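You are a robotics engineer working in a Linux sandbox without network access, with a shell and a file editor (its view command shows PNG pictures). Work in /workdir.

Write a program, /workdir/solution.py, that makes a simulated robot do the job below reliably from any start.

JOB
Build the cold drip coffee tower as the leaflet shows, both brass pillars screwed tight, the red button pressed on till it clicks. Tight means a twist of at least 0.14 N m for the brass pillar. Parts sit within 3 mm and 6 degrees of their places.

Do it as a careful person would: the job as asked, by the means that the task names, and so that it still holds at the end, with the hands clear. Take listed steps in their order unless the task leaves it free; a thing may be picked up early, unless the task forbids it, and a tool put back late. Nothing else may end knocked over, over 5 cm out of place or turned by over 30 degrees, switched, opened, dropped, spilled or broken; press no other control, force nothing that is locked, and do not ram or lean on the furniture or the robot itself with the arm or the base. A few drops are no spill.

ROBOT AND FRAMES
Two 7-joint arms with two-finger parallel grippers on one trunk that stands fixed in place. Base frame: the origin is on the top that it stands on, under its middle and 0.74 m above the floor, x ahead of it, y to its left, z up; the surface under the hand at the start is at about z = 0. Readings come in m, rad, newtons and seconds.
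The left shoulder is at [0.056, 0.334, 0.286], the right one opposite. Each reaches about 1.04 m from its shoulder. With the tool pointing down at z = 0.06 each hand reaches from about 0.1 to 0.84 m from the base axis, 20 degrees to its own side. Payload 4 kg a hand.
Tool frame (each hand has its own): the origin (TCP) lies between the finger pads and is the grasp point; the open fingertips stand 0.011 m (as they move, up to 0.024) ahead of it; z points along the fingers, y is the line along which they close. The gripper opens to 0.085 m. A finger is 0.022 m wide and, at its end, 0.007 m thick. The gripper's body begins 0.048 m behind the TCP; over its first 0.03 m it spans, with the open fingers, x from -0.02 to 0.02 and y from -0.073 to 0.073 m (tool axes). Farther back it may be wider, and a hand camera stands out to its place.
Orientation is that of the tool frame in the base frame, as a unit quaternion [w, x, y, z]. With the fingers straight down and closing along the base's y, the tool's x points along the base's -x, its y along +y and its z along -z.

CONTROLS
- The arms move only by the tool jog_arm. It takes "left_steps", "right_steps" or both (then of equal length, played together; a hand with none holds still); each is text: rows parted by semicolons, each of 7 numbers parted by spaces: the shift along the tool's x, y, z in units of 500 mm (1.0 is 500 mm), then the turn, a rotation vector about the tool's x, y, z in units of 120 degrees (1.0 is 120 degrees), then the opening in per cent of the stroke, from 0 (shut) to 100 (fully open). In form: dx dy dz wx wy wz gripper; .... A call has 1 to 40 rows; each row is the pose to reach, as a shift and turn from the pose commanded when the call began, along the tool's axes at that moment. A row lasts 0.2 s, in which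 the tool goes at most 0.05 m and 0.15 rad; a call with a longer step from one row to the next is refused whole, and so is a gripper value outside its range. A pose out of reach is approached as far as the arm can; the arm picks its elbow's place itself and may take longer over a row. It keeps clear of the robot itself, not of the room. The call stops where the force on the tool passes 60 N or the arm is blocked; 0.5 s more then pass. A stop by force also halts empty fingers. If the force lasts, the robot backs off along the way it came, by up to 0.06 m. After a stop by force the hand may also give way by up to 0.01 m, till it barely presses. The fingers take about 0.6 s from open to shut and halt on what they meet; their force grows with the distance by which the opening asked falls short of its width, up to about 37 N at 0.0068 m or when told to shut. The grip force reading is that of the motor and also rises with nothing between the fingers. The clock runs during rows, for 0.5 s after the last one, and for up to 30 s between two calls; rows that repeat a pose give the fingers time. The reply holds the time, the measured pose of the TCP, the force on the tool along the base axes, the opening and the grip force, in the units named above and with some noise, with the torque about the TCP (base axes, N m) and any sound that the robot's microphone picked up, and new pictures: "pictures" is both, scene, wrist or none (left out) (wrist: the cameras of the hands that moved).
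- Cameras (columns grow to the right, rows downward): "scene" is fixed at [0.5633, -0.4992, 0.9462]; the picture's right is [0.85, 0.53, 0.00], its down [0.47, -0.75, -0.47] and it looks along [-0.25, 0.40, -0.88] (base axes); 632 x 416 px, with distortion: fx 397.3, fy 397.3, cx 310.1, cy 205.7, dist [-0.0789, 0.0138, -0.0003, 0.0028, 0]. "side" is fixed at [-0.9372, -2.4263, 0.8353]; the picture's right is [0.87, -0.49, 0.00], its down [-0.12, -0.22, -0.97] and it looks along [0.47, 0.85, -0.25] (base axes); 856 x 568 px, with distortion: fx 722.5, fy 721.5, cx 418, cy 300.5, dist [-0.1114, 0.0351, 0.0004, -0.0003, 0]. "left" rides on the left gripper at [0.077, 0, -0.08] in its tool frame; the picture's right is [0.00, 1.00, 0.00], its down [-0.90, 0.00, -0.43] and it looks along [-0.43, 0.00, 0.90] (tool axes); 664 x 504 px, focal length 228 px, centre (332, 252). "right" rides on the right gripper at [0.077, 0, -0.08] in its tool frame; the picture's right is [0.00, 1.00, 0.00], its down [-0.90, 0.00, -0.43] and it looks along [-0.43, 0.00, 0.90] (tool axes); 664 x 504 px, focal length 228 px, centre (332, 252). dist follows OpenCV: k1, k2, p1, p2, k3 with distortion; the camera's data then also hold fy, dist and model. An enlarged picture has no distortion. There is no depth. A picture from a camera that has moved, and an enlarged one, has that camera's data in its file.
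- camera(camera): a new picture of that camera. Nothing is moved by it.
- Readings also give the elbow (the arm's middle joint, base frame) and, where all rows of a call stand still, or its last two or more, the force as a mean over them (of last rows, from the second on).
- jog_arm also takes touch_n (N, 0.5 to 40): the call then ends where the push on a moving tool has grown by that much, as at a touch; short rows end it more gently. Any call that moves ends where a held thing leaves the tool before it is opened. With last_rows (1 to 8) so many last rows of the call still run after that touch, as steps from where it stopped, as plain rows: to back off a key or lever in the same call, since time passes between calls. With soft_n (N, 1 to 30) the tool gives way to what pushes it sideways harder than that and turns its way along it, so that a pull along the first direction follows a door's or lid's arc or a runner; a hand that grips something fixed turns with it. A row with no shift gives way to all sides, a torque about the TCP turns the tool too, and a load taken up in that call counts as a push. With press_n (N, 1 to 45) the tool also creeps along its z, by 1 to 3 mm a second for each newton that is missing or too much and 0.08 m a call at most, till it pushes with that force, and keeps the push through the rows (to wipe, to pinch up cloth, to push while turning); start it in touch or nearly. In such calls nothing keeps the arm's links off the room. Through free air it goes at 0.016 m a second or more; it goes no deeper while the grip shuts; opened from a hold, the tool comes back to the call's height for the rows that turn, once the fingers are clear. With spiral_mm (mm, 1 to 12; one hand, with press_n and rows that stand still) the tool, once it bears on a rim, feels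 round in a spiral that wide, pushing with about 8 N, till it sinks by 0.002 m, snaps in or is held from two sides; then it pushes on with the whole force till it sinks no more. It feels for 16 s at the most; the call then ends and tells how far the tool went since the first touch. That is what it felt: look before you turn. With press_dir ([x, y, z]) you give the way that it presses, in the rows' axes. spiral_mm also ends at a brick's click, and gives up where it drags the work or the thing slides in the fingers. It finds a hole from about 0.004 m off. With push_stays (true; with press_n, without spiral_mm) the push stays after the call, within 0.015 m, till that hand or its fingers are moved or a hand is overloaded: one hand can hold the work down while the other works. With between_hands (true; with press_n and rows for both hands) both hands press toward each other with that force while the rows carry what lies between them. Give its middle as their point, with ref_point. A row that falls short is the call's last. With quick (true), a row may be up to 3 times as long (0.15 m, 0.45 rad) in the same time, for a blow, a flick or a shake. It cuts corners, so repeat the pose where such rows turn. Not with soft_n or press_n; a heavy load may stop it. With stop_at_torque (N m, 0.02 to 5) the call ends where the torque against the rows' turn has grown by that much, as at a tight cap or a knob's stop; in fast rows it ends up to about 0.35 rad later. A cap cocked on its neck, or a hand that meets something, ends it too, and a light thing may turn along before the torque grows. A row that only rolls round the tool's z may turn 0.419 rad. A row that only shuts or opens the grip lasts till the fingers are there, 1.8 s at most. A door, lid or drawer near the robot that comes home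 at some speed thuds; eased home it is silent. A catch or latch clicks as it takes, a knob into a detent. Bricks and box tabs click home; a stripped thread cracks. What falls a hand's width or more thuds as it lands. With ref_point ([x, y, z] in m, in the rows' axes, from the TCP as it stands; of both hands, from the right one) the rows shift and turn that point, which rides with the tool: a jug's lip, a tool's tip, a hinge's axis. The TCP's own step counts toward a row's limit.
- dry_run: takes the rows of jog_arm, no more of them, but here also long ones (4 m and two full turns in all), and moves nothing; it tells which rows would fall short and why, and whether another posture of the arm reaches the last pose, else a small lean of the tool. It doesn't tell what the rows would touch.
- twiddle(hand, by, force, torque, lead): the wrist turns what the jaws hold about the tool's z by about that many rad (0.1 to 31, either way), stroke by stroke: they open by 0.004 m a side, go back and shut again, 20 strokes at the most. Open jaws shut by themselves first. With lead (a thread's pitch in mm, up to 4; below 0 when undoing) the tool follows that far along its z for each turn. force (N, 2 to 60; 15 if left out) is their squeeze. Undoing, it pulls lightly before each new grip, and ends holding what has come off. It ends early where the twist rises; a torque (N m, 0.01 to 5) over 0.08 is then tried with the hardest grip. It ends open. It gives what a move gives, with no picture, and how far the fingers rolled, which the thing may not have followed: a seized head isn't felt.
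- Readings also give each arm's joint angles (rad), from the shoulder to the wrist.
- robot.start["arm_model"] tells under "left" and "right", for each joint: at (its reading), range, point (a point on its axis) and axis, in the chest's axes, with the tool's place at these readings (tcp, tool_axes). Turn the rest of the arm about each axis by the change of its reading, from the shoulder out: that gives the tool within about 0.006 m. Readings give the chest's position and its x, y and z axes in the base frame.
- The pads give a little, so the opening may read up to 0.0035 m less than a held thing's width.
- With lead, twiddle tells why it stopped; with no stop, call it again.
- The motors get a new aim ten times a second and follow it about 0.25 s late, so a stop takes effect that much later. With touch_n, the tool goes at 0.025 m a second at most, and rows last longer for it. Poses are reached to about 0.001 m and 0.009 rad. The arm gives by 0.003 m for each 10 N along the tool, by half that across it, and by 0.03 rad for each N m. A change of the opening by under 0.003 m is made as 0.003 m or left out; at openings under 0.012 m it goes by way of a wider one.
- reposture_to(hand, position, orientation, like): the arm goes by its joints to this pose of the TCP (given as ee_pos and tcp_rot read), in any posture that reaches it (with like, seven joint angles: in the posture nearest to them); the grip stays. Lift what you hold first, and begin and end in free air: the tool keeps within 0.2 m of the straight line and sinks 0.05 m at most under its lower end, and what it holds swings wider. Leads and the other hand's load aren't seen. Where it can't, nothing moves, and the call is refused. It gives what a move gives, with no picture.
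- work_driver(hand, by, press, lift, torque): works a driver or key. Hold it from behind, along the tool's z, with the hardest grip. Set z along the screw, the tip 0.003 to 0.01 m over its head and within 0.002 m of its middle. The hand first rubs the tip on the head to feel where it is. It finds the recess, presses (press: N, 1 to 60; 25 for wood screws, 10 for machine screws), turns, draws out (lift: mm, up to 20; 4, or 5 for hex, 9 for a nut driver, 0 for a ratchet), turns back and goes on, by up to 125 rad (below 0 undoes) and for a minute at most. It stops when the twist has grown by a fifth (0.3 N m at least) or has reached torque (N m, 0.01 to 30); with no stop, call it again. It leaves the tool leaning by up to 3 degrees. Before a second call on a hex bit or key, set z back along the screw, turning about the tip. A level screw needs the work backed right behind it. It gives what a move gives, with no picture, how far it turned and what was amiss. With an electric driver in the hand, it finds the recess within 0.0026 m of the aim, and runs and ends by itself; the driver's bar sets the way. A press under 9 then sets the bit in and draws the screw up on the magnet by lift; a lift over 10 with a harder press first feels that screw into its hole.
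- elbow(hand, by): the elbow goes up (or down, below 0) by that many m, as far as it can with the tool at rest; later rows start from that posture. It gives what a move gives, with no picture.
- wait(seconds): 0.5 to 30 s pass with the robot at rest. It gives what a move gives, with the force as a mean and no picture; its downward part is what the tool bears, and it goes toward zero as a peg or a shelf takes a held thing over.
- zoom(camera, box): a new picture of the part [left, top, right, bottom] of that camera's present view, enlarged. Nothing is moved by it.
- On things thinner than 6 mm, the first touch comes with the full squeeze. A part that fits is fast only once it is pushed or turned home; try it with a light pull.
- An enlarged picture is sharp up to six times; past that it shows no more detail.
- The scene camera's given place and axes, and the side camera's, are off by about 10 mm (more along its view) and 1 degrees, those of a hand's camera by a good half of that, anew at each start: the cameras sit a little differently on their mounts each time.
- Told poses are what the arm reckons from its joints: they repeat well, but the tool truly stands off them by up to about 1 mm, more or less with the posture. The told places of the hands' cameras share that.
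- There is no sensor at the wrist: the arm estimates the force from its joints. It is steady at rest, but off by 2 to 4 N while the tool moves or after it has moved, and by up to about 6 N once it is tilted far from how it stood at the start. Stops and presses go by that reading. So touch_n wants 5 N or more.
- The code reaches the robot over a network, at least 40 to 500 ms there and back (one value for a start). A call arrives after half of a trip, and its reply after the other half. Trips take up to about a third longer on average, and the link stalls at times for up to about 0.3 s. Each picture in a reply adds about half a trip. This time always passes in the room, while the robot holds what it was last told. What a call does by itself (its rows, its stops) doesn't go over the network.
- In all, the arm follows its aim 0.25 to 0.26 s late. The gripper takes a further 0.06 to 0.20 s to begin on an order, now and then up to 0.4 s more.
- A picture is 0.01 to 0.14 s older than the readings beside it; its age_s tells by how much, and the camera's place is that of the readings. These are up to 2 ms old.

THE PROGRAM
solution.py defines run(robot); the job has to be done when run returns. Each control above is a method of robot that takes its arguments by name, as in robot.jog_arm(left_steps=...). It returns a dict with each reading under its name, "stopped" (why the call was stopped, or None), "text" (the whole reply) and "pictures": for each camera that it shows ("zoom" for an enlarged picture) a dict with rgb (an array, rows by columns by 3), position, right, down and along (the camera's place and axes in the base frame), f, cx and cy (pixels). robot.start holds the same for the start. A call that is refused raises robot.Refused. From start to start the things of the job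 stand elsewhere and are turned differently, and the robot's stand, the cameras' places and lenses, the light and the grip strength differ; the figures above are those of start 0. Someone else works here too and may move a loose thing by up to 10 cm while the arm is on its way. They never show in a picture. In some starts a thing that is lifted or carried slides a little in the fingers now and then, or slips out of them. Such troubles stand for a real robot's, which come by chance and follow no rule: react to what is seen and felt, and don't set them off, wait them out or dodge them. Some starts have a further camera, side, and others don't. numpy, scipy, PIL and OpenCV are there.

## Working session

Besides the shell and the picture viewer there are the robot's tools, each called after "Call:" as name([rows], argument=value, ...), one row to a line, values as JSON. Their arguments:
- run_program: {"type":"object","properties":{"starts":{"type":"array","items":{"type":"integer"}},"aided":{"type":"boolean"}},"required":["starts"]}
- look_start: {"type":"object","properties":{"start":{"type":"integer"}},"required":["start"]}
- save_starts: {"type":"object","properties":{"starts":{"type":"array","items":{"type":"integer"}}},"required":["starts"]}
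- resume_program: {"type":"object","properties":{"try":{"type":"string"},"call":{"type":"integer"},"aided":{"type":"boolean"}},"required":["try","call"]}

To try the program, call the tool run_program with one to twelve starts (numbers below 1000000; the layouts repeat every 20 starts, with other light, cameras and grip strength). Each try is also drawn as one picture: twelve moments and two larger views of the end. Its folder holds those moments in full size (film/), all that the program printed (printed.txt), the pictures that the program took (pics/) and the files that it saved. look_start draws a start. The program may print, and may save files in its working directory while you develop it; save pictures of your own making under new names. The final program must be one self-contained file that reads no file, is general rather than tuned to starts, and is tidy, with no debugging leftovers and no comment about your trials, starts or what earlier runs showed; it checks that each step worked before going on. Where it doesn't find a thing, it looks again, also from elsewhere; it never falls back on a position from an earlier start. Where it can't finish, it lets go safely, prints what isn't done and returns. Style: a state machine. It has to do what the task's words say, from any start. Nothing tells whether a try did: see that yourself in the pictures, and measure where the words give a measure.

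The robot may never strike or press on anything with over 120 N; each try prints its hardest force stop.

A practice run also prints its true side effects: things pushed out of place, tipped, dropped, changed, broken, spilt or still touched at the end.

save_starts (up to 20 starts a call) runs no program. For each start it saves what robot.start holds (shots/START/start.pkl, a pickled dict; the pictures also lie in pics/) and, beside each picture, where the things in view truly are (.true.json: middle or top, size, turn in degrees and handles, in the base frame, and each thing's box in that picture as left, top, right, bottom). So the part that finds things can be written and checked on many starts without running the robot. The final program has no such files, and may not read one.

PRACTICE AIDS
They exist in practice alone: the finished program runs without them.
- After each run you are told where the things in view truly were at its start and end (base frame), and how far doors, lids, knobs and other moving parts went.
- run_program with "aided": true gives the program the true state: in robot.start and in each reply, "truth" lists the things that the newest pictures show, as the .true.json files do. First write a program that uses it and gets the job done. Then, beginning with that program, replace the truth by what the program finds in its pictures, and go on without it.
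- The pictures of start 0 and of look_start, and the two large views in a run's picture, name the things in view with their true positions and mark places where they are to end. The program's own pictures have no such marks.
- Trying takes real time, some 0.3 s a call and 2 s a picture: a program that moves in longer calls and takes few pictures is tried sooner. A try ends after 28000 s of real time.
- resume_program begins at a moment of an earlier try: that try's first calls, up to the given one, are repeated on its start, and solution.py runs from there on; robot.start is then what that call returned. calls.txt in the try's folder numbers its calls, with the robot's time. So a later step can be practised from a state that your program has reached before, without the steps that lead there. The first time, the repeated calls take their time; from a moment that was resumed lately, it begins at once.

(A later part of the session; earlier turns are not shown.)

```bash
cd /workdir && cat src/a_geometry.py src/b_chain.py src/c_shapes.py src/c_sparts.py
```

```text
import copy
import enum
import functools
import itertools
from typing import NamedTuple

import cv2
import numpy as np
from scipy.spatial import ConvexHull, cKDTree
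from scipy.spatial.transform import Rotation

MM = 1e-3
EX, EY, UP = np.eye(3)
POINTING_DOWN = np.diag([-1.0, 1.0, -1.0])


# ------------------------------------------------------------------ geometry

def unit(v):
    v = np.asarray(v, float)
    return v / np.maximum(norm(v), 1e-12)[..., None]


def norm(v):
    return np.sqrt(np.einsum("...i,...i", v, v))


def turn(vector):
    """The rotation matrix (or matrices) of a rotation vector."""
    return Rotation.from_rotvec(vector).as_matrix()


def turn_vector(matrix):
    return Rotation.from_matrix(matrix).as_rotvec()


def wrap(angle, period=2 * np.pi):
    return (angle + period / 2) % period - period / 2


def angle_between(a, b):
    return float(np.arccos(np.clip(unit(a) @ unit(b), -1, 1)))


def shortest_turn(a, b):
    """The least rotation that takes direction a to direction b."""
    across = np.cross(a, b)
    if norm(across) < 1e-9:
        across = np.cross(a, EX if abs(unit(a)[0]) < 0.9 else EY)
    return turn(unit(across) * angle_between(a, b))


def heading(angle):
    return np.array([np.cos(angle), np.sin(angle), 0.0])


def ground_grid(low, high, step):
    """Points at z = 0 between two corners, as rows by columns by 3."""
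    x, y = (np.arange(a, b + step / 2, step) for a, b in zip(low, high))
    return np.stack(np.meshgrid(x, y, [0.0], indexing="ij"), axis=-1)[:, :, 0]


class Pose:
    """A rigid frame: origin p and axes R (as columns)."""

    def __init__(self, p=(0, 0, 0), R=None):
        self.p = np.array(p, float)
        self.R = np.eye(3) if R is None else np.array(R, float)

    def __mul__(self, other):
        return Pose(self.p + self.R @ other.p, self.R @ other.R)

    def inverse(self):
        return Pose(-self.R.T @ self.p, self.R.T)

    def apply(self, points):
        return np.asarray(points, float) @ self.R.T + self.p

    def local(self, points):
        return (np.asarray(points, float) - self.p) @ self.R

    def moved(self, shift):
        return Pose(self.p + shift, self.R)

    def lifted(self, height):
        return self.moved(UP * height)

    def turned(self, vector, about=None):
        about = self.p if about is None else about
        rotation = turn(vector)
        return Pose(about + rotation @ (self.p - about), rotation @ self.R)

    @property
    def axis(self):
        return self.R[:, 2]

    @property
    def yaw(self):
        return float(np.arctan2(self.R[1, 0], self.R[0, 0]))

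    @property
    def tilt(self):
        return angle_between(self.axis, UP)


def upright(p, yaw=0.0):
    return Pose(p, turn(UP * yaw))


def tool_axes(yaw, lean=0.0):
    """Fingers down, the camera looking toward yaw; lean tips the fingers that way too."""
    return turn(UP * yaw) @ turn(-EY * lean) @ POINTING_DOWN


# ---------------------------------------------------------------- kinematics

class Chain:
    """Forward and inverse kinematics of one arm, from the model that the robot gives."""

    def __init__(self, model, chest):
        self.points = chest.apply(model["point"])
        self.axes = unit(np.array(model["axis"]) @ chest.R.T)
        self.tool = chest * Pose(model["tcp"], Rotation.from_matrix(np.array(model["tool_axes"]).T).as_matrix())
        self.limits = np.array(model["range"])
        points, axes, p, R = self.forward(-np.array([model["at"]]))
        self.points, self.axes, self.tool = points[0], axes[0], Pose(p[0], R[0])
        self.signs = np.sign(self.axes.sum(axis=1))
        self.shoulder = np.append(self.points[0, :2], self.points[1, 2])
        self.upper, self.fore = np.diff(self.points[[1, 3, 5], 2])
        self.hand = self.tool.p[2] - self.points[5, 2]

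    def forward(self, q):
        """For postures q (n by 7): the joints' points and axes, the tool's place and axes."""
        n = len(q)
        turns = turn((q[:, :, None] * self.axes).reshape(-1, 3)).reshape(n, 7, 3, 3)
        R, t = np.tile(np.eye(3), (n, 1, 1)), np.zeros((n, 3))
        points, axes = np.empty((n, 7, 3)), np.empty((n, 7, 3))
        for j in range(7):
            points[:, j] = R @ self.points[j] + t
            axes[:, j] = R @ self.axes[j]
            R = R @ turns[:, j]
            t = points[:, j] - R @ self.points[j]
        return points, axes, R @ self.tool.p + t, R @ self.tool.R

    def step(self, q, p, R):
        """One least-motion step of postures q toward a pose, as the arm itself makes it."""
        points, axes, at, now = self.forward(q)
        twist = R @ now.transpose(0, 2, 1)
        error = np.hstack([p - at, (twist[:, [2, 0, 1], [1, 2, 0]] - twist[:, [1, 2, 0], [2, 0, 1]]) / 2])
        J = np.concatenate([np.cross(axes, at[:, None] - points), axes], axis=2)
        gain = np.linalg.solve(J.transpose(0, 2, 1) @ J + 1e-5 * np.eye(6), error[:, :, None])
        return q + (J @ gain)[:, :, 0], norm(error)

    def follow(self, q, poses):
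        """The postures that the arm takes along the poses, or None where it loses them."""
        q, postures = np.array([q], float), []
        for pose in poses:
            for _ in range(3):
                q, error = self.step(q, pose.p, pose.R)
                if error[0] < 0.004:
                    break
            else:
                return None
            postures.append(q[0])
        return np.array(postures)

    def rising(self, q):
        """The postures through which the elbow goes up as far as it can while the tool rests."""
        _, _, p, R = self.forward(q[None])
        postures = [q]
        for _ in range(60):
            points, axes = (rows[0] for rows in self.forward(q[None])[:2])
            idle = np.linalg.svd(np.hstack([np.cross(axes, p - points), axes]))[0][:, -1]
            rise = idle[:3] @ np.cross(axes[:3], points[3] - points[:3])[:, 2]
            q = self.step((q + 0.08 * np.sign(rise) * idle)[None], p, R)[0][0]
            if abs(rise) < 0.015 or self.margin(q) < min(0.2, self.margin(postures[-1])):
                break
            postures.append(q)
        return np.array(postures)

    def postures(self, pose):
        """Postures that reach the pose, for a range of elbow places."""
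        reach = pose.p - self.hand * pose.axis - self.shoulder
        span = norm(reach)
        if not abs(self.upper - self.fore) + 0.05 < span < self.upper + self.fore - 0.03:
            return np.zeros((0, 7))
        along = reach / span
        side = unit(np.cross(UP + 1e-3 * EX, along))
        swivel = np.radians(np.arange(-100, 101, 12.5))[:, None]
        out = np.cos(swivel) * np.cross(along, side) + np.sin(swivel) * side
        ahead = (self.upper ** 2 - self.fore ** 2 + span ** 2) / (2 * span)
        elbow = ahead * along + np.sqrt(self.upper ** 2 - ahead ** 2) * out
        upper, fore = unit(elbow), unit(reach - elbow)
        hinge = unit(np.cross(upper, fore))
        first = self._euler(np.stack([np.cross(hinge, upper), hinge, upper], axis=2))
        last = self._euler(np.stack([np.cross(hinge, fore), hinge, fore], axis=1) @ pose.R @ self.tool.R.T)
        bend = np.arccos(np.sum(upper * fore, axis=1))[:, None]
        q = np.hstack([first, bend, last])
        flipped = q * [1, -1, 1, 1, 1, 1, 1] + [np.pi, 0, np.pi, 0, 0, 0, 0]
        q = wrap(np.vstack([q, flipped]) * self.signs)
        for _ in range(3):
            q, error = self.step(q, pose.p, pose.R)
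        return q[(error < 0.003) & (self.margin(q) > 0.06)]

    def margin(self, q):
        return np.minimum(q - self.limits[:, 0], self.limits[:, 1] - q).min(axis=-1)

    @staticmethod
    def _euler(R):
        """The angles of a z, y, z joint triple."""
        return np.stack([np.arctan2(R[:, 1, 2], R[:, 0, 2]), np.arccos(np.clip(R[:, 2, 2], -1, 1)),
                         np.arctan2(R[:, 2, 1], -R[:, 2, 0])], axis=1)


# -------------------------------------------------------------------- shapes

FULL_OPENING = 0.0853


def finger_reach(opening):
    """How far the finger tips stand ahead of the TCP."""
    return 0.0105 + np.sqrt(0.0575 ** 2 - (0.037 - (FULL_OPENING - opening) / 2) ** 2) - 0.044


def gripper_blocks(opening):
    """Convex blocks (as corners in the tool frame) that cover the gripper as its camera sees it."""
    y, z = opening / 2 / MM, finger_reach(opening) / MM
    slabs = [(11.6, [(y - 0.3, z), (y + 7.2, z), (y + 7.2, z - 38), (y - 0.3, z - 38)]),
             (8.5, [(y + 6, z - 5), (y + 14.5, z - 7), (y + 14.5, z - 40), (y + 6, z - 40)]),
             (14.5, [(y + 0.5, z - 36), (y + 15, z - 33), (y + 34, z - 48), (y + 0.5, z - 48)]),
             (20.5, [(y + 0.5, z - 47), (y + 36, z - 47), (y + 36, z - 62), (40, -90), (5, -90)])]
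    blocks = [[(x, side * b, c) for x in (-half, half) for b, c in corners]
              for half, corners in slabs for side in (1, -1)]
    blocks.append([(x, b, c) for x, c in ((-12, -47), (12, -47), (38, -72), (-38, -72)) for b in (-32, 32)])
    return [np.array(block) * MM for block in blocks]


def hand_boxes(opening):
    """Boxes (middles and half sizes in the tool frame) that hold all of the hand; the first four are a finger."""
    y, z = opening / 2 / MM, finger_reach(opening) / MM
    finger = [(-11.5, 11.5, y, y + 7.2, z - 38, z), (-8.5, 8.5, y, y + 14.5, z - 40, z - 5),
              (-15, 15, y, y + 34, z - 48, z - 31), (-21, 21, y, y + 36, z - 62, z - 47)]
    mirrored = [(a, b, -d, -c, e, f) for a, b, c, d, e, f in finger]
    body = [(-21, 21, -65 - y / 4, 65 + y / 4, -100, -48), (-38, 38, -38, 38, -150, -68),
            (36, 99, -15, 15, -127, -84), (35, 82, -45, 45, -175, -140), (-47, 47, -47, 47, -350, -140)]
    bounds = np.reshape(finger + mirrored + body, (-1, 3, 2)) * MM
    return bounds.mean(axis=2), np.diff(bounds, axis=2)[:, :, 0] / 2


def box_corners(middles, halves):
    return middles[:, None] + halves[:, None] * (2 * np.array(list(np.ndindex(2, 2, 2))) - 1)


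def hand_corners(pose, opening):
    return pose.apply(box_corners(*hand_boxes(opening)).reshape(-1, 3))


def finger_tips(pose, opening):
    """The height of the lowest corner of the finger tips."""
    return hand_corners(pose, opening).reshape(-1, 8, 3)[[0, 4], :, 2].min()


def swept(flat, angles):
    """Points or directions given as (radial, axial), swung round the z axis by the angles."""
    flat, angles = np.broadcast_arrays(np.asarray(flat, float), np.asarray(angles, float)[..., None])
    angles = angles[..., 0]
    return np.stack([flat[..., 0] * np.cos(angles), flat[..., 0] * np.sin(angles), flat[..., 1]], axis=-1)


def spread(length, spacing, least=1):
    """Evenly spaced shares (0 to 1) of a length."""
    count = max(least, int(round(length / spacing)))
    return (np.arange(count) + 0.5) / count


def some(rows, count):
    """At most so many of the rows, taken evenly."""
    return rows[np.linspace(0, len(rows) - 1, min(count, len(rows))).astype(int)]


class Lathe:
    """A turned surface: its outline is a run of radius, height (mm) with the material on its left."""

    def __init__(self, *outline, at=0):
        self.outline = np.reshape(outline, (-1, 2)) * MM
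        self.at = EX * at * MM
        self.starts, self.runs = self.outline[:-1], np.diff(self.outline, axis=0)
        self.normals = unit(self.runs[:, ::-1] * [1, -1])

    def creases(self):
        """Along the sharp edges: point, tangent and the normals of the two faces that meet there."""
        for corner, before, after in zip(self.starts[1:], self.normals, self.normals[1:]):
            if before @ after < 0.95:
                angles = 2 * np.pi * spread(corner[0] + 0.012, 0.001)
                yield np.stack([swept(corner, angles) + self.at, swept((1, 0), angles + np.pi / 2),
                                swept(before, angles), swept(after, angles)], axis=1)

    def limbs(self, eye):
        """The same along the lines where the round faces turn away from the eye."""
        x, y, z = eye - self.at
        for start, run, normal in zip(self.starts, self.runs, self.normals):
            if normal[0] < 0.3 or norm(run) < 0.003:
                continue
            cosine = (start[0] - normal[1] * (z - start[1]) / normal[0]) / max(np.hypot(x, y), 1e-6)
            if abs(cosine) < 0.97:
                angles = np.arctan2(y, x) + np.arccos(cosine) * np.array([[1], [-1]])
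                points = swept(start + spread(min(norm(run), 0.048), 0.003)[:, None] * run, angles) + self.at
                rows = np.broadcast_arrays(points, swept(unit(run), angles), *[swept(normal, angles)] * 2)
                yield np.stack(rows, axis=2).reshape(-1, 4, 3)

    def faces(self):
        """Points all over the surface, with their normals."""
        for start, run, normal in zip(self.starts, self.runs, self.normals):
            for share in spread(norm(run), 0.005, least=int(norm(run) > 0.002)):
                place = start + share * run
                angles = 2 * np.pi * spread(2 * np.pi * place[0], 0.005, least=6)
                yield np.stack([swept(place, angles) + self.at, swept(normal, angles)], axis=1)

    def blocks(self, points, eye):
        """Whether the surface lies between each of the points and the eye."""
        p, d = (points - self.at).T[:, :, None], (eye - points).T[:, :, None]
        (r, z), (dr, dz) = self.starts.T, self.runs.T
        u, v = r * dz + (p[2] - z) * dr, d[2] * dr
        a = (d[0] ** 2 + d[1] ** 2) * dz ** 2 - v ** 2 + 1e-30
        b = (p[0] * d[0] + p[1] * d[1]) * dz ** 2 - u * v
        gap = (u * d[0] - v * p[0]) ** 2 + (u * d[1] - v * p[1]) ** 2 - (dz * (p[0] * d[1] - p[1] * d[0])) ** 2
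        hit = np.zeros(gap.shape, bool)
        for sign in (1, -1):
            t = (sign * dz * np.sqrt(np.abs(gap)) - b) / a
            x, y, height = p + np.clip(t, 0, 1) * d
            beside = np.hypot(np.hypot(x, y) - r - dr / 2, height - z - dz / 2)
            hit |= (gap >= 0) & (t > 0) & (t < 1) & (beside <= np.hypot(dr, dz) / 2)
        return hit.any(axis=1)


class Slab:
    """A board, given in mm, with round holes (place along it, radius)."""

    def __init__(self, length, width, thickness, holes=()):
        self.half = np.array([length, width, thickness]) * MM / 2
        self.middle = UP * self.half[2]
        self.holes = np.reshape(holes, (-1, 2)) * MM
        self.spacing = self.half.max() / 13

    def creases(self):
        for along, a, b in ((EX, EY, UP), (EY, UP, EX), (UP, EX, EY)):
            shares = 2 * spread(2 * along @ self.half, self.spacing) - 1
            for first, second in ((a, b), (b, -a), (-a, -b), (-b, a)):
                points = self.middle + (first + second + shares[:, None] * along) * self.half
                yield np.stack(np.broadcast_arrays(points, along, first, second), axis=1)
        top = 2 * self.half[2] / MM
        for at, r in self.holes / MM:
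            yield from Lathe(r + 1, top, r, top, r, 0, r + 1, 0, at=at).creases()

    def limbs(self, eye):
        return ()

    def faces(self):
        for normal, a, b in ((EX, EY, UP), (EY, UP, EX), (UP, EX, EY)):
            s, t = (2 * spread(2 * axis @ self.half, 1.2 * self.spacing) - 1 for axis in (a, b))
            grid = (s[:, None, None] * a + t[:, None] * b).reshape(-1, 3)
            for side in (normal, -normal):
                points = self.middle + (grid + side) * self.half
                yield np.stack(np.broadcast_arrays(points[~self._in_hole(points).any(axis=1)], side), axis=1)

    def blocks(self, points, eye):
        d = eye - points + 1e-12
        ends = (self.middle + self.half * [[[1]], [[-1]]] - points) / d
        enter, leave = np.maximum(ends.min(axis=0).max(axis=1), 0), np.minimum(ends.max(axis=0).min(axis=1), 1)
        through = self._in_hole(points + enter[:, None] * d) & self._in_hole(points + leave[:, None] * d)
        return (enter < leave) & ~through.any(axis=1)

    def _in_hole(self, points):
        return np.hypot(points[:, :1] - self.holes[:, 0], points[:, 1:2]) < self.holes[:, 1]


class Shape:
    """The form of a thing in its own frame: z up from the middle of its underside."""

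    def __init__(self, *bodies, clear=False):
        self.bodies, self.clear = bodies, clear
        self.creases = np.concatenate([rows for body in bodies for rows in body.creases()])
        self.faces = np.concatenate([rows for body in bodies for rows in body.faces()])
        self.clouds = [np.concatenate([rows[:, 0] for rows in (*body.creases(), *body.faces())]) for body in bodies]
        self.points = np.concatenate(self.clouds)
        self.height = self.points[:, 2].max()
        self.radius = norm(self.points[:, :2]).max()
        self.middle = UP * self.height / 2
        self.size = norm(self.points - self.middle).max()
        self.round = isinstance(bodies[0], Lathe)

    def blocks(self, points, eye):
        return np.any([body.blocks(points, eye) for body in self.bodies], axis=0)

    def outside(self, points):
        """How far the points lie beside the shape's outline, seen along its axis."""
        if self.round:
            return norm(points[..., :2]) - self.radius
        return np.max(np.abs(points[..., :2]) - self.bodies[0].half[:2], axis=-1)

    def edges(self, eye):
        """The edges that the eye sees: points, tangents, outward directions and how surely each shows."""
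        rows = np.concatenate([self.creases] + [rows for body in self.bodies for rows in body.limbs(eye)])
        points, tangents, first, second = rows.transpose(1, 0, 2)
        outward = unit(first + second)
        facing = np.sum(rows[:, 2:] * unit(eye - points)[:, None], axis=2)
        bend = np.sum(first * second, axis=1)
        weights = np.where(facing.min(axis=1) < 1e-3, 1.0, np.where(bend < 0.3, 0.5, 0.25))
        hidden = self.blocks(points + 0.15 * MM * outward, eye)
        weights = np.where(hidden, 0.25 * (self.clear & (bend < 0.3)), weights)
        return [a[weights > 0] for a in (points, tangents, outward, weights)]

    def skin(self, eye):
        """Points on the faces that the eye sees."""
        points, normals = self.faces.transpose(1, 0, 2)
        points = some((points + 0.15 * MM * normals)[np.sum(normals * unit(eye - points), axis=1) > 0.3], 60)
        return points[~self.blocks(points, eye)]

    def fallen_tilts(self):
        """The tilts from upright in which the shape can lie on a flat top."""
        if not self.round:
            return []
        outline = self.bodies[0].outline
        corners = np.vstack([outline, outline * [-1, 1]]) - [0, self.faces[:, 0, 2].mean()]
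        corners = corners[ConvexHull(corners).vertices]
        tilts = []
        for a, b in zip(corners, np.roll(corners, -1, axis=0)):
            along = unit(b - a)
            if along[1] > -1e-6 and along[0] < 0.999 and norm(b - a) > 0.007 and a @ along < 0.002 > -b @ along:
                tilts.append(abs(np.arctan2(along[1], along[0])))
        return tilts


SPAN = 58
SHAPES = {
    "leaflet": Shape(Slab(297, 420, 1)),
    "mat": Shape(Slab(230, 290, 8)),
    "socket": Shape(Lathe(0, 0, 11.5, 0, 11.5, 24, 3, 24, 3, 1, 0, 1)),
    "stand": Shape(Lathe(0, 0, 11.5, 0, 11.5, 24, 2.65, 24, 2.65, 83.3, 1.45, 85, 0, 85)),
    "ring": Shape(Lathe(0, 0, 14.1, 0, 14.1, 12, 5.4, 12, 5.4, 1, 0, 1)),
    "base": Shape(Slab(156.8, 88, 18), Lathe(35, 18, 33.5, 18, 33.5, 20.3, 30.4, 20.3, 30.4, 18, 29, 18),
                  *[Lathe(10, 18, 8.9, 18, 8.9, 99.5, 8.3, 100, 4, 100, 4, 119.2, 3, 121, 0, 121, at=x)
                    for x in (-SPAN, SPAN)]),
    "coaster": Shape(Lathe(0, 0, 28.2, 0, 29, 0.8, 29, 9, 26, 9, 25.5, 6.2, 0, 6.2)),
    "carafe": Shape(Lathe(0, 0, 23.6, 0, 24.6, 1, 24.6, 4.5, 28, 10, 28, 36.4, 21.5, 49, 21.5, 56, 19, 56, 19, 50,
                          25.5, 37, 25.5, 9, 22.7, 4, 0, 4), clear=True),
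    "collar": Shape(Lathe(12, 0, 16.5, 0, 17.9, 1.4, 17.9, 6, 23, 6, 23, 14, 6.9, 14, 6.9, 0, 12, 0)),
    "deck": Shape(Slab(152, 60, 8, [(0, 21.2), (-SPAN, 4.5), (SPAN, 4.5)])),
    "pillar": Shape(Lathe(0, 18, 4.35, 18, 4.35, 0, 9, 0, 9, 65.8, 8, 66.8, 4, 66.8, 4, 86, 3.1, 87, 0, 87)),
    "chamber": Shape(Lathe(0, 0, 18.8, 0, 20.5, 2, 20.5, 14, 26, 14, 26, 18, 21, 18, 21, 52, 18.5, 52, 18.5, 4,
                           0, 4), clear=True),
    "filter": Shape(Lathe(0, 0, 16, 0, 17, 1, 17, 4, 2.45, 4, 2.45, 32, 5, 32, 6, 33, 6, 43, 4.8, 44, 0, 44)),
    "spreader": Shape(Lathe(0, 5, 13.5, 5, 13.5, 0, 16.3, 0, 17.8, 1.5, 17.8, 6, 23, 6, 23, 13, 22, 14, 0, 14)),
    "finial": Shape(Lathe(0, 14, 4.35, 14, 4.35, 0, 8.5, 0, 9, 0.5, 9, 13.6, 8, 19, 3, 23, 0, 23)),
    "seat": Shape(Lathe(0, 0, 3, 0, 5, 2, 5, 12, 19.5, 12, 20.7, 13.3, 20.7, 22.2, 27, 22.2, 27, 26.2, 10, 26.2,
                        10, 39, 8.8, 40, 4.2, 40, 3.2, 38.5, 3.2, 20, 0, 20)),
    "rod": Shape(Lathe(0, 0, 1.45, 0, 2.65, 1.4, 2.65, 83.3, 1.45, 85, 0, 85)),
    "tank": Shape(Lathe(20, 0, 27, 0, 29, 2, 29, 46, 26.9, 46, 26.9, 4, 10.8, 4, 10.8, 0, 20, 0), clear=True),
    "lid": Shape(Lathe(12, 6, 22, 6, 22, 0, 24.8, 0, 25.9, 1.4, 25.9, 7, 29, 7, 29, 10.4, 9.8, 10.4, 9.8, 20.4,
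                       4.4, 20.4, 3.4, 19.4, 3.4, 7, 4.4, 6, 12, 6)),
    "button": Shape(Lathe(0, 10, 2.9, 10, 2.9, 0, 8, 0, 8, 8.7, 7, 10, 8, 11.2, 8, 14, 6, 16, 0, 16)),
}

# Each kind's colour (lightness, red against green, green against blue) in the shade and in the sheen,
# and how far it may stray from the line between them.
GREY = (0.065, 0.02)
BLACK = (4.15, *GREY), (4.5, *GREY), (0.22, 0.05, 0.04)
WALNUT = (4.4, 0.232, 0.125), (4.95, 0.185, 0.06), (0.18, 0.045, 0.025)
WOOD = (4.7, 0.215, 0.16), (5.0, 0.215, 0.155), (0.3, 0.04, 0.035)
COLOURS = {
    "leaflet": ((5.3, 0.08, 0.04), (5.5, 0.08, 0.04), (0.2, 0.04, 0.04)),
    "mat": ((4.9, *GREY), (5.1, *GREY), (0.25, 0.04, 0.03)),
    "socket": ((4.65, *GREY), (5.0, *GREY), (0.25, 0.04, 0.03)),
    "stand": ((4.65, *GREY), (5.0, *GREY), (0.25, 0.04, 0.03)),
    "ring": ((4.75, *GREY), (5.1, *GREY), (0.25, 0.04, 0.03)),
    "base": ((4.35, *GREY), (4.7, *GREY), (0.2, 0.04, 0.035)),
    "coaster": ((4.9, 0.275, 0.22), (5.2, 0.265, 0.21), (0.25, 0.04, 0.03)),
    "carafe": ((4.85, 0.07, 0.06), (5.15, 0.07, 0.06), (0.25, 0.07, 0.05)),
    "collar": ((4.65, 0.68, 0.175), (5.0, 0.68, 0.175), (0.3, 0.14, 0.07)),
    "deck": WALNUT,
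    "pillar": ((4.45, 0.2, 0.28), (4.85, 0.25, 0.42), (0.4, 0.07, 0.09)),
    "chamber": ((4.45, 0.37, 0.25), (4.75, 0.37, 0.25), (0.25, 0.1, 0.08)),
    "filter": ((4.9, *GREY), (5.4, *GREY), (0.35, 0.05, 0.04)),
    "spreader": ((5.45, 0.078, 0.035), (5.6, 0.078, 0.035), (0.2, 0.05, 0.04)),
    "finial": BLACK,
    "seat": BLACK,
    "rod": ((4.6, 0.085, 0.045), (5.2, 0.07, 0.03), (0.3, 0.06, 0.05)),
    "tank": ((4.5, -0.1, -0.045), (4.85, -0.1, -0.045), (0.3, 0.1, 0.06)),
    "lid": WALNUT,
    "button": ((4.4, 0.64, 0.04), (4.75, 0.6, 0.04), (0.35, 0.2, 0.07)),
}
```

```bash
cd /workdir && cat src/d_vision.py src/e_fit.py src/f_search.py
```

```text
# -------------------------------------------------------------------- vision

FAR = 9.0
HAND_CAMERA = Pose((0.077, 0, -0.08), Rotation.from_matrix(
    np.array([[0, 1, 0], [-0.9026, 0, -0.4305], [-0.4305, 0, 0.9026]]).T).as_matrix())

# Edges of one half of the open gripper, in mm along the tool's axes: start, end, dark side, samples.
GRIPPER_EDGES = (
    ((-10.63, 42.65, 1.7), (-10.63, 42.65, -24.4), (0, 1, 0), 14),
    ((-10.63, 42.85, -26.38), (-10.63, 44.45, -26.38), (0, 0, 1), 2),
    ((11.43, 43.97, 4.7), (11.43, 43.97, -24.8), (0, -1, 0), 12),
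    ((11.43, 49.13, -5.3), (11.43, 49.13, -24.8), (0, 1, 0), 10),
    ((10.29, 43.65, 8.7), (10.29, 44.65, 8.7), (0, 0, -1), 3),
    ((10.65, 8.86, -48.54), (10.65, 14.33, -48.54), (0, 0, -1), 6),
    ((10.65, 6.68, -48.86), (10.65, 1.18, -50.34), (0, 0, -1), 5),
    ((10.65, 15.33, -48.94), (10.65, 15.33, -50.54), (0, -1, 0), 3),
)


def sample(image, uv, interpolation=cv2.INTER_LINEAR):
    """The image's values at the pixel places uv (rows by columns by 2)."""
    return cv2.remap(image, (uv - 0.5).astype(np.float32), None, interpolation, borderMode=cv2.BORDER_REPLICATE)


class View:
    """A picture of a hand's camera, with the camera's true place and the hand that is in its way."""

    def __init__(self, picture, mount=None, opening=FULL_OPENING, gain=1.0, robot_blocks=()):
        axes = np.array([picture["right"], picture["down"], picture["along"]], float).T
        self.told = Pose(picture["position"], Rotation.from_matrix(axes).as_matrix())
        self.tool = self.told * HAND_CAMERA.inverse()
        self.camera = self.told * (mount or Pose())
        self.f = float(picture["f"])
        self.centre = np.array([picture["cx"], picture["cy"]], float)
        self.rgb = np.asarray(picture["rgb"])
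        self.size = np.array(self.rgb.shape[1::-1])
        self.free = self.depth_before([*map(self.tool.apply, gripper_blocks(opening)), *robot_blocks])
        red, green, blue = cv2.split(np.log(self.rgb * np.float32(gain) + np.float32(25)))
        tones = cv2.merge([(red + green + blue) / 3, 0.9 * (red - green), 0.6 * (green - blue)])
        self.tones = cv2.GaussianBlur(tones, (0, 0), 0.8)
        slope = norm(self.tones[::4, 2::4] - self.tones[::4, :-2:4]) / 2
        self.grain = float(np.percentile(slope, 40)) + 0.001
        self._tensors = {}

    def project(self, points):
        local = self.camera.local(points)
        return self.centre + self.f * local[..., :2] / np.maximum(local[..., 2:], 1e-3)

    def ray(self, uv):
        flat = (np.asarray(uv, float) - self.centre) / self.f
        return np.concatenate([flat, np.ones(flat.shape[:-1] + (1,))], axis=-1) @ self.camera.R.T

    def pixel_size(self, point):
        return max(self.camera.local(point)[2], 0.03) / self.f

    def shows(self, uv, border=3):
        return np.all((uv > border) & (uv < self.size - border), axis=-1)

    def hides(self, points):
        """Which of the points lie behind the robot."""
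        uv = np.clip(self.project(points), 0, self.size - 1).astype(int)
        return self.camera.local(points)[..., 2] > self.free[uv[..., 1], uv[..., 0]]

    def depth_before(self, blocks):
        """For each pixel, how far the camera sees before one of the convex blocks is in the way."""
        depth = np.full(self.rgb.shape[:2], FAR, np.float32)
        nearest = [float(self.camera.local(corners)[:, 2].min()) for corners in blocks]
        for i in np.argsort(nearest)[::-1]:
            corners = blocks[i][self.camera.local(blocks[i])[:, 2] > 0.01]
            if len(corners) > 2:
                hull = cv2.convexHull(np.clip(self.project(corners), -20000, 20000).astype(np.int32))
                cv2.fillConvexPoly(depth, hull, nearest[i])
        return depth

    def masked(self, thing):
        """The same view, with all left out that lies behind the thing."""
        view = copy.copy(self)
        view.free = np.minimum(self.free, self.depth_before([thing.pose.apply(thing.shape.points)]))
        return view

    def shifted(self, shift):
        view = copy.copy(self)
        view.camera = self.camera.moved(shift)
        return view

    def edge_tensor(self, blur):
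        """Per pixel the strength and doubled direction of the edge there, as two bytes."""
        blur = 1.4 ** round(np.log(blur) / np.log(1.4))
        if blur not in self._tensors:
            self._tensors[blur] = edge_tensor(cv2.GaussianBlur(self.tones, (0, 0), blur),
                                              (2.5 * self.grain / blur + 0.012) / np.hypot(blur, 1))
        return self._tensors[blur]


def edge_tensor(tones, floor):
    gx = cv2.Sobel(tones, cv2.CV_32F, 1, 0, scale=1 / 8)
    gy = cv2.Sobel(tones, cv2.CV_32F, 0, 1, scale=1 / 8)
    total = np.ones((1, 3), np.float32)
    xx, yy, xy = (cv2.transform(a * b, total) for a, b in ((gx, gx), (gy, gy), (gx, gy)))
    power = xx + yy + 1e-12
    strength = np.sqrt(power)
    gain = strength / (strength + np.float32(floor)) / power
    return np.uint8(128.5 + 127 * cv2.merge([(xx - yy) * gain, 2 * xy * gain]))


def likeness(tones, colour):
    """How near (0 to 1) the tones come to a colour."""
    shade, sheen, stray = np.float32(colour)
    offset, run = (tones - shade) / stray, (sheen - shade) / stray
    offset -= np.clip(offset @ run / (run @ run), 0, 1)[..., None] * run
    return np.exp(-0.5 * np.sum(offset ** 2, axis=-1))


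def edge_response(tensor, uv, normals):
    """How plainly (-1 to 1) edges with these normals show at the places uv."""
    x, y = normals.T
    first, second = cv2.split((sample(tensor, uv) - np.float32(128)) / 127)
    return first * (x * x - y * y) + second * (2 * x * y)


def image_normals(view, points, tangents):
    uv = view.project(points)
    along = unit(view.project(points + 1e-4 * tangents) - uv)
    return uv, np.stack([-along[:, 1], along[:, 0]], axis=1)


def find_edges(view, uv, normals, reach, brightening=False):
    """For each place, how far along its normal the likeliest edge lies (pixels), and how plain it is."""
    step = 0.5 if reach < 8 else 1.0
    offsets = np.arange(-np.ceil(reach) - 3, np.ceil(reach) + 3.01, step)
    across = normals[:, None, ::-1] * [-1, 1]
    line = uv[:, None] + offsets[:, None] * normals[:, None]
    profile = sum(sample(view.tones, line + k * across, cv2.INTER_CUBIC) for k in (-1.5, 0, 1.5)) / 3
    span = int(round(1 / step))
    slope = (profile[:, 2 * span:] - profile[:, :-2 * span]) / 2
    slope = np.maximum(slope[:, :, 0], 0) if brightening else norm(slope)
    offsets = offsets[span:-span][1:-1]
    before, here, after = slope[:, :-2], slope[:, 1:-1], slope[:, 2:]
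    plain = here ** 2 / (here ** 2 + (2.5 * view.grain) ** 2)
    merit = ((here >= before) & (here > after)) * plain * here ** 0.35 * np.exp(-(offsets / reach) ** 2)
    best = np.argmax(merit, axis=1)[:, None]
    a, b, c, plain, merit = (np.take_along_axis(v, best, 1)[:, 0] for v in (before, here, after, plain, merit))
    found = offsets[best[:, 0]] + step * np.clip(0.5 * (a - c) / np.minimum(a - 2 * b + c, -1e-9), -1, 1)
    return found, plain * (merit > 0) * (np.abs(found) < 1.5 * reach)


def edge_jacobian(view, points, normals, pivot):
    """How the points move along their image normals with a shift, and a turn about the pivot."""
    local = view.camera.local(points)
    inward = -np.sum(normals * local[:, :2], axis=1) / local[:, 2]
    pull = (np.column_stack([normals, inward]) * view.f / local[:, 2:]) @ view.camera.R.T
    return np.hstack([pull, np.cross(points - pivot, pull)])


def calibrate(views):
    """The camera's offset from its told place, from pictures that show the hand's own open fingers."""
    rows = [(np.array(a) + t * np.subtract(b, a), np.subtract(b, a), dark)
            for a, b, dark, count in GRIPPER_EDGES for t in np.linspace(0, 1, count)]
    half = np.array(rows, float) * MM
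    points, tangents, dark = np.concatenate([half, half * [1, -1, 1]]).transpose(1, 0, 2)

    def outline(view, mount):
        view.camera = view.told * mount
        placed = view.tool.apply(points)
        uv, normals = image_normals(view, placed, unit(tangents) @ view.tool.R.T)
        darker = view.project(view.tool.apply(points + 0.1 * dark)) - uv
        return placed, uv, -normals * np.sign(np.sum(darker * normals, axis=1))[:, None]

    steps = np.arange(-18, 18.1, 1.2) * MM
    shifts = np.stack(np.meshgrid(steps, steps, steps), axis=-1).reshape(-1, 3)
    score = 0
    for view in views:
        placed, _, normals = outline(view, Pose())
        light = cv2.GaussianBlur(view.tones[:, :, 0].copy(), (0, 0), 0.011 * view.f)
        slope = cv2.merge([cv2.Sobel(light, cv2.CV_32F, 1, 0), cv2.Sobel(light, cv2.CV_32F, 0, 1)])
        places = (view.project(placed - (part @ view.told.R.T)[:, None]) for part in np.split(shifts, len(steps)))
        score += view.f * np.concatenate([np.sum(np.sum(sample(slope, uv) * normals, axis=2) * view.shows(uv, 0), axis=1)
                                          for uv in places])
    mount = Pose(shifts[np.argmax(score)])
    for reach in (5, 4, 3, 2, 1.5, 1.2, 1, 1, 1):
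        stiffness = np.diag([0, 0, 0] + [(reach / np.radians(1.5)) ** 2] * 3)
        A, b, fitting = stiffness + np.eye(6), stiffness @ np.append(np.zeros(3), -turn_vector(mount.R)), []
        for view in views:
            placed, uv, normals = outline(view, mount)
            pixels = reach * view.f / 228
            found, plain = find_edges(view, uv, normals, pixels, brightening=True)
            weight = plain * view.shows(uv) / (1 + (found / (0.3 * pixels)) ** 2) / 0.3 ** 2
            J = -edge_jacobian(view, placed, normals, view.camera.p) @ np.kron(np.eye(2), view.told.R)
            A, b = A + J.T @ (J * weight[:, None]), b + J.T @ (weight * found)
            fitting.append(np.mean((np.abs(found) < 0.004 * view.f) & (plain > 0.3)))
        change = np.linalg.solve(A, b)
        mount = Pose(mount.p + change[:3], turn(change[3:]) @ mount.R)
    return mount, float(np.mean(fitting))


def white_balance(view):
    """The gains of red, green and blue that give the table's wood its known colour."""
    table = ground_grid((0.05, -0.5), (0.62, 0.5), 0.01).reshape(-1, 3)
    table = table[view.shows(view.project(table)) & ~view.hides(table)]
    rgb = sample(view.rgb, view.project(table)[None])[0] + 1.0
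    warmth = np.log(rgb[:, 0] / rgb[:, 2])
    return np.array([140, 105, 75]) / np.median(rgb[warmth > np.mean(np.percentile(warmth, [15, 90]))], axis=0)


# ------------------------------------------------------------- fitting shapes

SIZE_ERROR = 0.4 * MM


class Thing:
    """A shape at a pose."""

    def __init__(self, kind, pose):
        self.kind, self.shape, self.pose = kind, SHAPES[kind], pose

    @property
    def middle(self):
        return self.pose.apply(self.shape.middle)

    @property
    def bottom(self):
        return self.pose.apply(self.shape.points)[:, 2].min()

    @property
    def top(self):
        return self.pose.apply(self.shape.points)[:, 2].max()

    def at(self, pose):
        return Thing(self.kind, pose)

    def covers(self, points, eye):
        """Which of the points this thing hides from the eye."""
        rays, middle = eye - points, self.middle - points
        along = np.clip(np.sum(middle * rays, axis=1) / np.sum(rays * rays, axis=1), 0, 1)
        near = norm(middle - along[:, None] * rays) < self.shape.size
        if near.any():
            near[near] = self.shape.blocks(self.pose.local(points[near]), self.pose.local(eye))
        return near


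def in_sight(view, points, others):
    """For each point: 1 in plain sight, less behind glass, 0 where it is hidden or out of the picture."""
    sight = 1.0 * (view.shows(view.project(points)) & ~view.hides(points))
    for other in others:
        sight[other.covers(points, view.camera.p)] *= 0.2 * other.shape.clear
    return sight


def seen_edges(view, thing, others=(), focus=None):
    """The thing's edges that the view should show, in the thing's frame: points, tangents, weights.

    A focus is a point of the thing and a radius; edges beyond it are left out.
    """
    points, tangents, outward, weights = thing.shape.edges(thing.pose.local(view.camera.p))
    weights = weights * in_sight(view, thing.pose.apply(points + 0.3 * MM * outward), others)
    if focus:
        weights = weights * (norm(points - focus[0]) < focus[1])
    return points[weights > 0], tangents[weights > 0], weights[weights > 0]


def snap(thing, views, leeway, others, focus):
    """The shift (in units of the leeway) at which the thing's edges show best, and the step of that search."""
    spans = np.maximum(norm(leeway[:3, :3].T), 1e-9)
    step = max(spans.max() / 5, 0.4 * MM)
    grid = np.meshgrid(*[np.arange(-int(2.2 * span / step), int(2.2 * span / step) + 1) * step / span for span in spans])
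    grid = np.stack(grid, axis=-1).reshape(-1, 3)
    score = -0.008 * np.sum(grid ** 2, axis=1)
    for view in views:
        points, tangents, weights = (some(rows, 150) for rows in seen_edges(view, thing, others, focus))
        if len(points) > 3:
            points = thing.pose.apply(points)
            normals = image_normals(view, points, tangents @ thing.pose.R.T)[1]
            tensor = view.edge_tensor(max(1, 0.5 * step / view.pixel_size(points[0])))
            responses = [edge_response(tensor, view.project(points + shifts[:, None]), normals) @ weights
                         for shifts in np.array_split(grid @ leeway[:3, :3].T, 1 + len(grid) // 500)]
            score += np.concatenate(responses) / (weights.sum() + 10)
    return grid[np.argmax(score)], step


def fit(thing, views, leeway, others=(), focus=None):
    """The thing, moved so that its edges lie on those of the pictures.

    The leeway's columns are the moves (shift, then turn about its middle) that its pose is likely off by.
    The thing may also look a little larger or smaller than its shape says.
    """
    def placed(amounts):
        change = leeway @ amounts
        return thing.at(thing.pose.turned(change[3:], thing.middle).moved(change[:3]))

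    shift, step = snap(thing, views, leeway, others, focus)
    moved = np.append(shift, np.zeros(3))
    pixels = [view.pixel_size(thing.middle) for view in views]
    finest = max(1.3 * min(pixels), 0.3 * MM)
    widest = max(1.5 * step, thing.shape.size * norm(leeway[3:].T).max(), finest)
    for width in np.append(np.geomspace(widest, finest, 4), finest):
        A, b, now = np.eye(7), np.append(-moved, 0), placed(moved)
        pull = b.copy()
        for view, pixel in zip(views, pixels):
            points, tangents, weights = seen_edges(view, now, others, focus)
            if len(points) < 4:
                continue
            points, span = now.pose.apply(points), max(width / pixel, 1.3)
            uv, normals = image_normals(view, points, tangents @ now.pose.R.T)
            found, plain = find_edges(view, uv, normals, span)
            J, swelling = edge_jacobian(view, points, normals, now.middle), points - points.mean(axis=0)
            J = np.column_stack([J @ leeway, np.sum(J[:, :3] * swelling, axis=1) * SIZE_ERROR / norm(swelling).mean()])
            noise = np.hypot(0.5 * span, 0.3 * MM / pixel) * np.sqrt(1 + weights @ plain / 40)
            change = np.zeros(7)
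            for _ in range(3):
                trust = weights * plain / (1 + ((found - J @ change) / (0.4 * span)) ** 2) / noise ** 2
                here = J.T @ (J * trust[:, None]), J.T @ (trust * found)
                change = np.linalg.solve(np.eye(7) + here[0], here[1] + pull)
            A, b = A + here[0], b + here[1]
        moved = moved + np.linalg.solve(A, b)[:6]
    return placed(moved)


def leeway_of(shift, tilt=0.0, spin=0.0, axes=np.eye(3), lever=np.zeros(3)):
    """The leeway of a pose: shifts (m) along the axes, turns (rad) about the first two and the third.

    The lever leads from the point about which the thing turns to its middle.
    """
    leeway = np.kron(np.eye(2), axes) * np.concatenate([np.broadcast_to(shift, 3), np.broadcast_to(tilt, 2), [spin]])
    leeway[:3, 3:] = np.cross(leeway[3:, 3:].T, lever).T
    return leeway


# ------------------------------------------------------------ finding things

SUPPORTS = ("mat", "socket", "ring")
ROBOT_FEET = np.array([(0.06, 0.33), (0, 0), (0.06, -0.33)])


def nearest_views(views, thing, count):
    """The views that show the thing largest."""
    views = [view for view in views if view.camera.local(thing.middle)[2] > 0.03 and view.shows(
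        view.project(thing.middle), -thing.shape.size / view.pixel_size(thing.middle))]
    return sorted(views, key=lambda view: norm(view.camera.p - thing.middle) / view.f
                  * (1 + view.hides(thing.middle) + ~view.shows(view.project(thing.middle))))[:count]


def merit(edges, colour, seen):
    return edges * np.sqrt(np.clip(colour / 0.6, 0, 1)) * np.minimum(seen / 0.55, 1)


def evidence(thing, views, others=(), focus=None):
    """How surely (0 to 1) the views show the thing where it is thought to be, by its edges and colour."""
    edges, colours, seen = 0.0, [], [1e-6]
    for view in views:
        eye = thing.pose.local(view.camera.p)
        points, _, _, weights = thing.shape.edges(eye)
        whole = weights[norm(points - focus[0]) < focus[1]].sum() if focus else weights.sum()
        points, tangents, weights = seen_edges(view, thing, others, focus)
        if len(points) > 3:
            uv, normals = image_normals(view, thing.pose.apply(points), tangents @ thing.pose.R.T)
            tensor = view.edge_tensor(max(1, 0.3 * MM / view.pixel_size(thing.middle)))
            edges += edge_response(tensor, uv[None], normals)[0] @ weights / whole
            seen.append(weights.sum() / whole)
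        skin = thing.pose.apply(thing.shape.skin(eye))
        skin = skin[in_sight(view, skin, others) > 0.5]
        if len(skin):
            colours.extend(likeness(sample(view.tones, view.project(skin)[None])[0], COLOURS[thing.kind]))
    return merit(edges / sum(seen), np.mean(colours or [0.3]), max(seen))


class Search:
    """Looks in some views for a thing of one kind, among the things that are known already.

    A fallen thing may lie any way up. With a level it rests at that height, else on the table or a mat.
    """

    def __init__(self, kind, views, others, fallen=False, level=None):
        self.kind, self.shape, self.views, self.others = kind, SHAPES[kind], views, others
        self.fallen, self.level = fallen, level
        self.step = float(np.clip(0.1 * self.shape.radius + 0.0015, 0.002, 0.012))
        blocks = [other.pose.apply(cloud) for other in others if other.kind not in SUPPORTS
                  for cloud in other.shape.clouds]
        self.maps = {}
        for view in views:
            unexplained = np.float32((view.free == FAR) & (view.depth_before(blocks) == FAR))
            unexplained = cv2.erode(unexplained, np.ones((5, 5)))
            unexplained[[0, -1]], unexplained[:, [0, -1]] = 0, 0
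            self.maps[view] = np.uint8(255 * cv2.merge([unexplained, unexplained * likeness(view.tones, COLOURS[kind])]))

    def best(self, low, high):
        """The likeliest thing between two corners of the table, and its evidence."""
        found = [self.near(guess) for guess in self._guesses(low, high)]
        return max((each for each in found if self._vacant(each[0].middle)), key=lambda each: each[1], default=(None, 0))

    def _attitudes(self, tilted):
        """The ways in which the thing may be turned."""
        if not self.shape.round:
            spins = np.radians([-3, 0, 3] if self.kind in ("leaflet", "mat") else np.arange(0, 180, 7.5))
            return [turn(UP * spin) @ turn(-EY * np.pi / 3 * (self.kind == "leaflet")) for spin in spins]
        tilts = [(0.0, 1)] + [(np.radians(16), 8)] * bool(tilted and self.shape.radius > 0.02)
        if self.fallen:
            tilts += [(tilt, 1 + int(np.sin(tilt) * 450 * self.shape.size + 8 * (tilt < 3)))
                      for tilt in self.shape.fallen_tilts()]
        return [turn(heading(angle) * tilt) for tilt, count in tilts for angle in 2 * np.pi * np.arange(count) / count]

    def _guesses(self, low, high):
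        """The few places where a coarse scan makes the thing likeliest."""
        grid = ground_grid(low, high, self.step)
        colour = np.zeros(grid.shape[:2] + (2,), np.float32)
        for view in self.views:
            for height in (0.2, 0.6):
                uv = view.project(grid + UP * ((self.level or 0.006) + height * self.shape.height))
                colour += sample(self.maps[view], uv) / np.float32(255)
        colour = cv2.blur(colour[:, :, 1] / (colour[:, :, 0] + 0.5), (3, 3))
        likely = (cv2.dilate(np.uint8(colour > 0.15), np.ones((7, 7))) > 0) & self._vacant(grid)
        scored = []
        for i, j in np.ndindex(*-(-np.array(likely.shape) // 16)):
            tile = np.s_[16 * i:16 * i + 16, 16 * j:16 * j + 16]
            if likely[tile].any():
                scored += [self._scan(axes, grid[tile][likely[tile]], self.step, 3) for axes in self._attitudes(False)]
        guesses = []
        for thing, _ in sorted(scored, key=lambda each: -each[1]):
            if len(guesses) < 4 and all(norm(thing.middle - other.middle) > 4 * self.step for other in guesses):
                guesses.append(thing)
        return guesses

    def near(self, guess):
        """The guess after a finer scan and a fit, and its evidence."""
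        near = ground_grid((-3 * self.step,) * 2, (3 * self.step,) * 2, self.step / 2).reshape(-1, 3)
        attitudes = self._attitudes(True) if self.shape.round else [
            turn(UP * spin) @ guess.pose.R for spin in np.radians([-4, -2, 0, 2, 4])]
        scored = [self._scan(axes, near + guess.middle * [1, 1, 0], self.step / 2, 4) for axes in attitudes]
        found = []
        for thing, score in sorted(scored, key=lambda each: -each[1] - 0.05 * (each[0].pose.tilt < 0.01))[:2]:
            views, leaning = nearest_views(self.views, thing, 4), self.shape.round and thing.pose.tilt > 0.01
            free = leaning or self.fallen
            leeway = leeway_of([self.step / 2, self.step / 2, 0.004 if free else 0.001], 0.1 * free,
                               0.03 * (not self.shape.round))
            thing = fit(thing, views, leeway, self.others)
            found.append((thing, evidence(thing, views, self.others) - 0.03 * leaning))
        return max(found, key=lambda each: each[1])

    def _scan(self, axes, places, step, view_count):
        """The best of the places (of its middle, seen from above) for the thing turned that way, and its merit."""
        thing = Thing(self.kind, Pose(-axes @ self.shape.middle, axes))
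        level = self.level or support_height(self.others, places, self.kind)[:, None]
        shifts = places + UP * (level - thing.bottom)
        centre = shifts.mean(axis=0)
        edges, seen, colour = 0.0, [np.full(len(shifts), 1e-6)], np.zeros((len(shifts), 2))
        for view in nearest_views(self.views, thing.at(thing.pose.moved(centre)), view_count):
            eye = thing.pose.local(view.camera.p - centre)
            points, tangents, _, weights = (some(rows, 90) for rows in self.shape.edges(eye))
            points, skin = thing.pose.apply(points), thing.pose.apply(some(self.shape.skin(eye), 20))
            normals = image_normals(view, points + centre, tangents @ axes.T)[1]
            uv = view.project(np.concatenate([points, skin]) + shifts[:, None])
            shown = sample(self.maps[view], uv) / np.float32(255)
            weights = shown[:, :len(points), 0] * weights / weights.sum()
            tensor = view.edge_tensor(max(1, 0.5 * step / view.pixel_size(centre)))
            edges += np.sum(edge_response(tensor, uv[:, :len(points)], normals) * weights, axis=1)
            seen.append(weights.sum(axis=1))
            colour += shown[:, len(points):].sum(axis=1)
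        merits = merit(edges / sum(seen), colour[:, 1] / (colour[:, 0] + 1), np.max(seen, axis=0))
        return thing.at(thing.pose.moved(shifts[np.argmax(merits)])), merits.max()

    def _vacant(self, places):
        """Whether the thing's middle can be at each of the places, for all the other things."""
        vacant = np.all(norm(places[..., None, :2] - ROBOT_FEET) > 0.055, axis=-1) | (self.kind in ("leaflet", "mat"))
        for other in self.others:
            if self.level and (other.top < self.level + MM or other.kind == "base"):
                continue
            if other.kind == self.kind or other.kind not in SUPPORTS and other.pose.tilt < 0.5:
                vacant &= other.shape.outside(other.pose.local(places)) > min(0.3 * self.shape.radius, 0.02)
        return vacant


def support_height(things, places, kind):
    """The height at which a thing of that kind rests at each of the places."""
    height = np.zeros(len(places))
    for mat in things:
        if mat.kind == "mat" != kind:
            on_it = np.all(np.abs(mat.pose.local(places))[:, :2] < mat.shape.bodies[0].half[:2], axis=1)
            height[on_it] = mat.shape.height + 0.008 * (kind in ("coaster", "deck"))
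    return height


def table_bounds(views):
    """The corners of the wooden top."""
    grid = ground_grid((-0.06, -0.8), (0.9, 0.9), 0.01)
    wooden, seen = np.zeros((2,) + grid.shape[:2])
    for view in views:
        uv = view.project(grid)
        shown = view.shows(uv) & ~view.hides(grid)
        wooden, seen = wooden + shown * likeness(sample(view.tones, uv), WOOD), seen + shown
    wooden = cv2.morphologyEx(np.uint8(wooden > 0.35 * seen + 0.01), cv2.MORPH_OPEN, np.ones((3, 3))) > 0
    x, y = grid[wooden.sum(axis=1) > 10, 0, 0], grid[0, wooden.sum(axis=0) > 10, 1]
    return np.array([x.min(), y.min()]), np.array([x.max(), y.max()])
```

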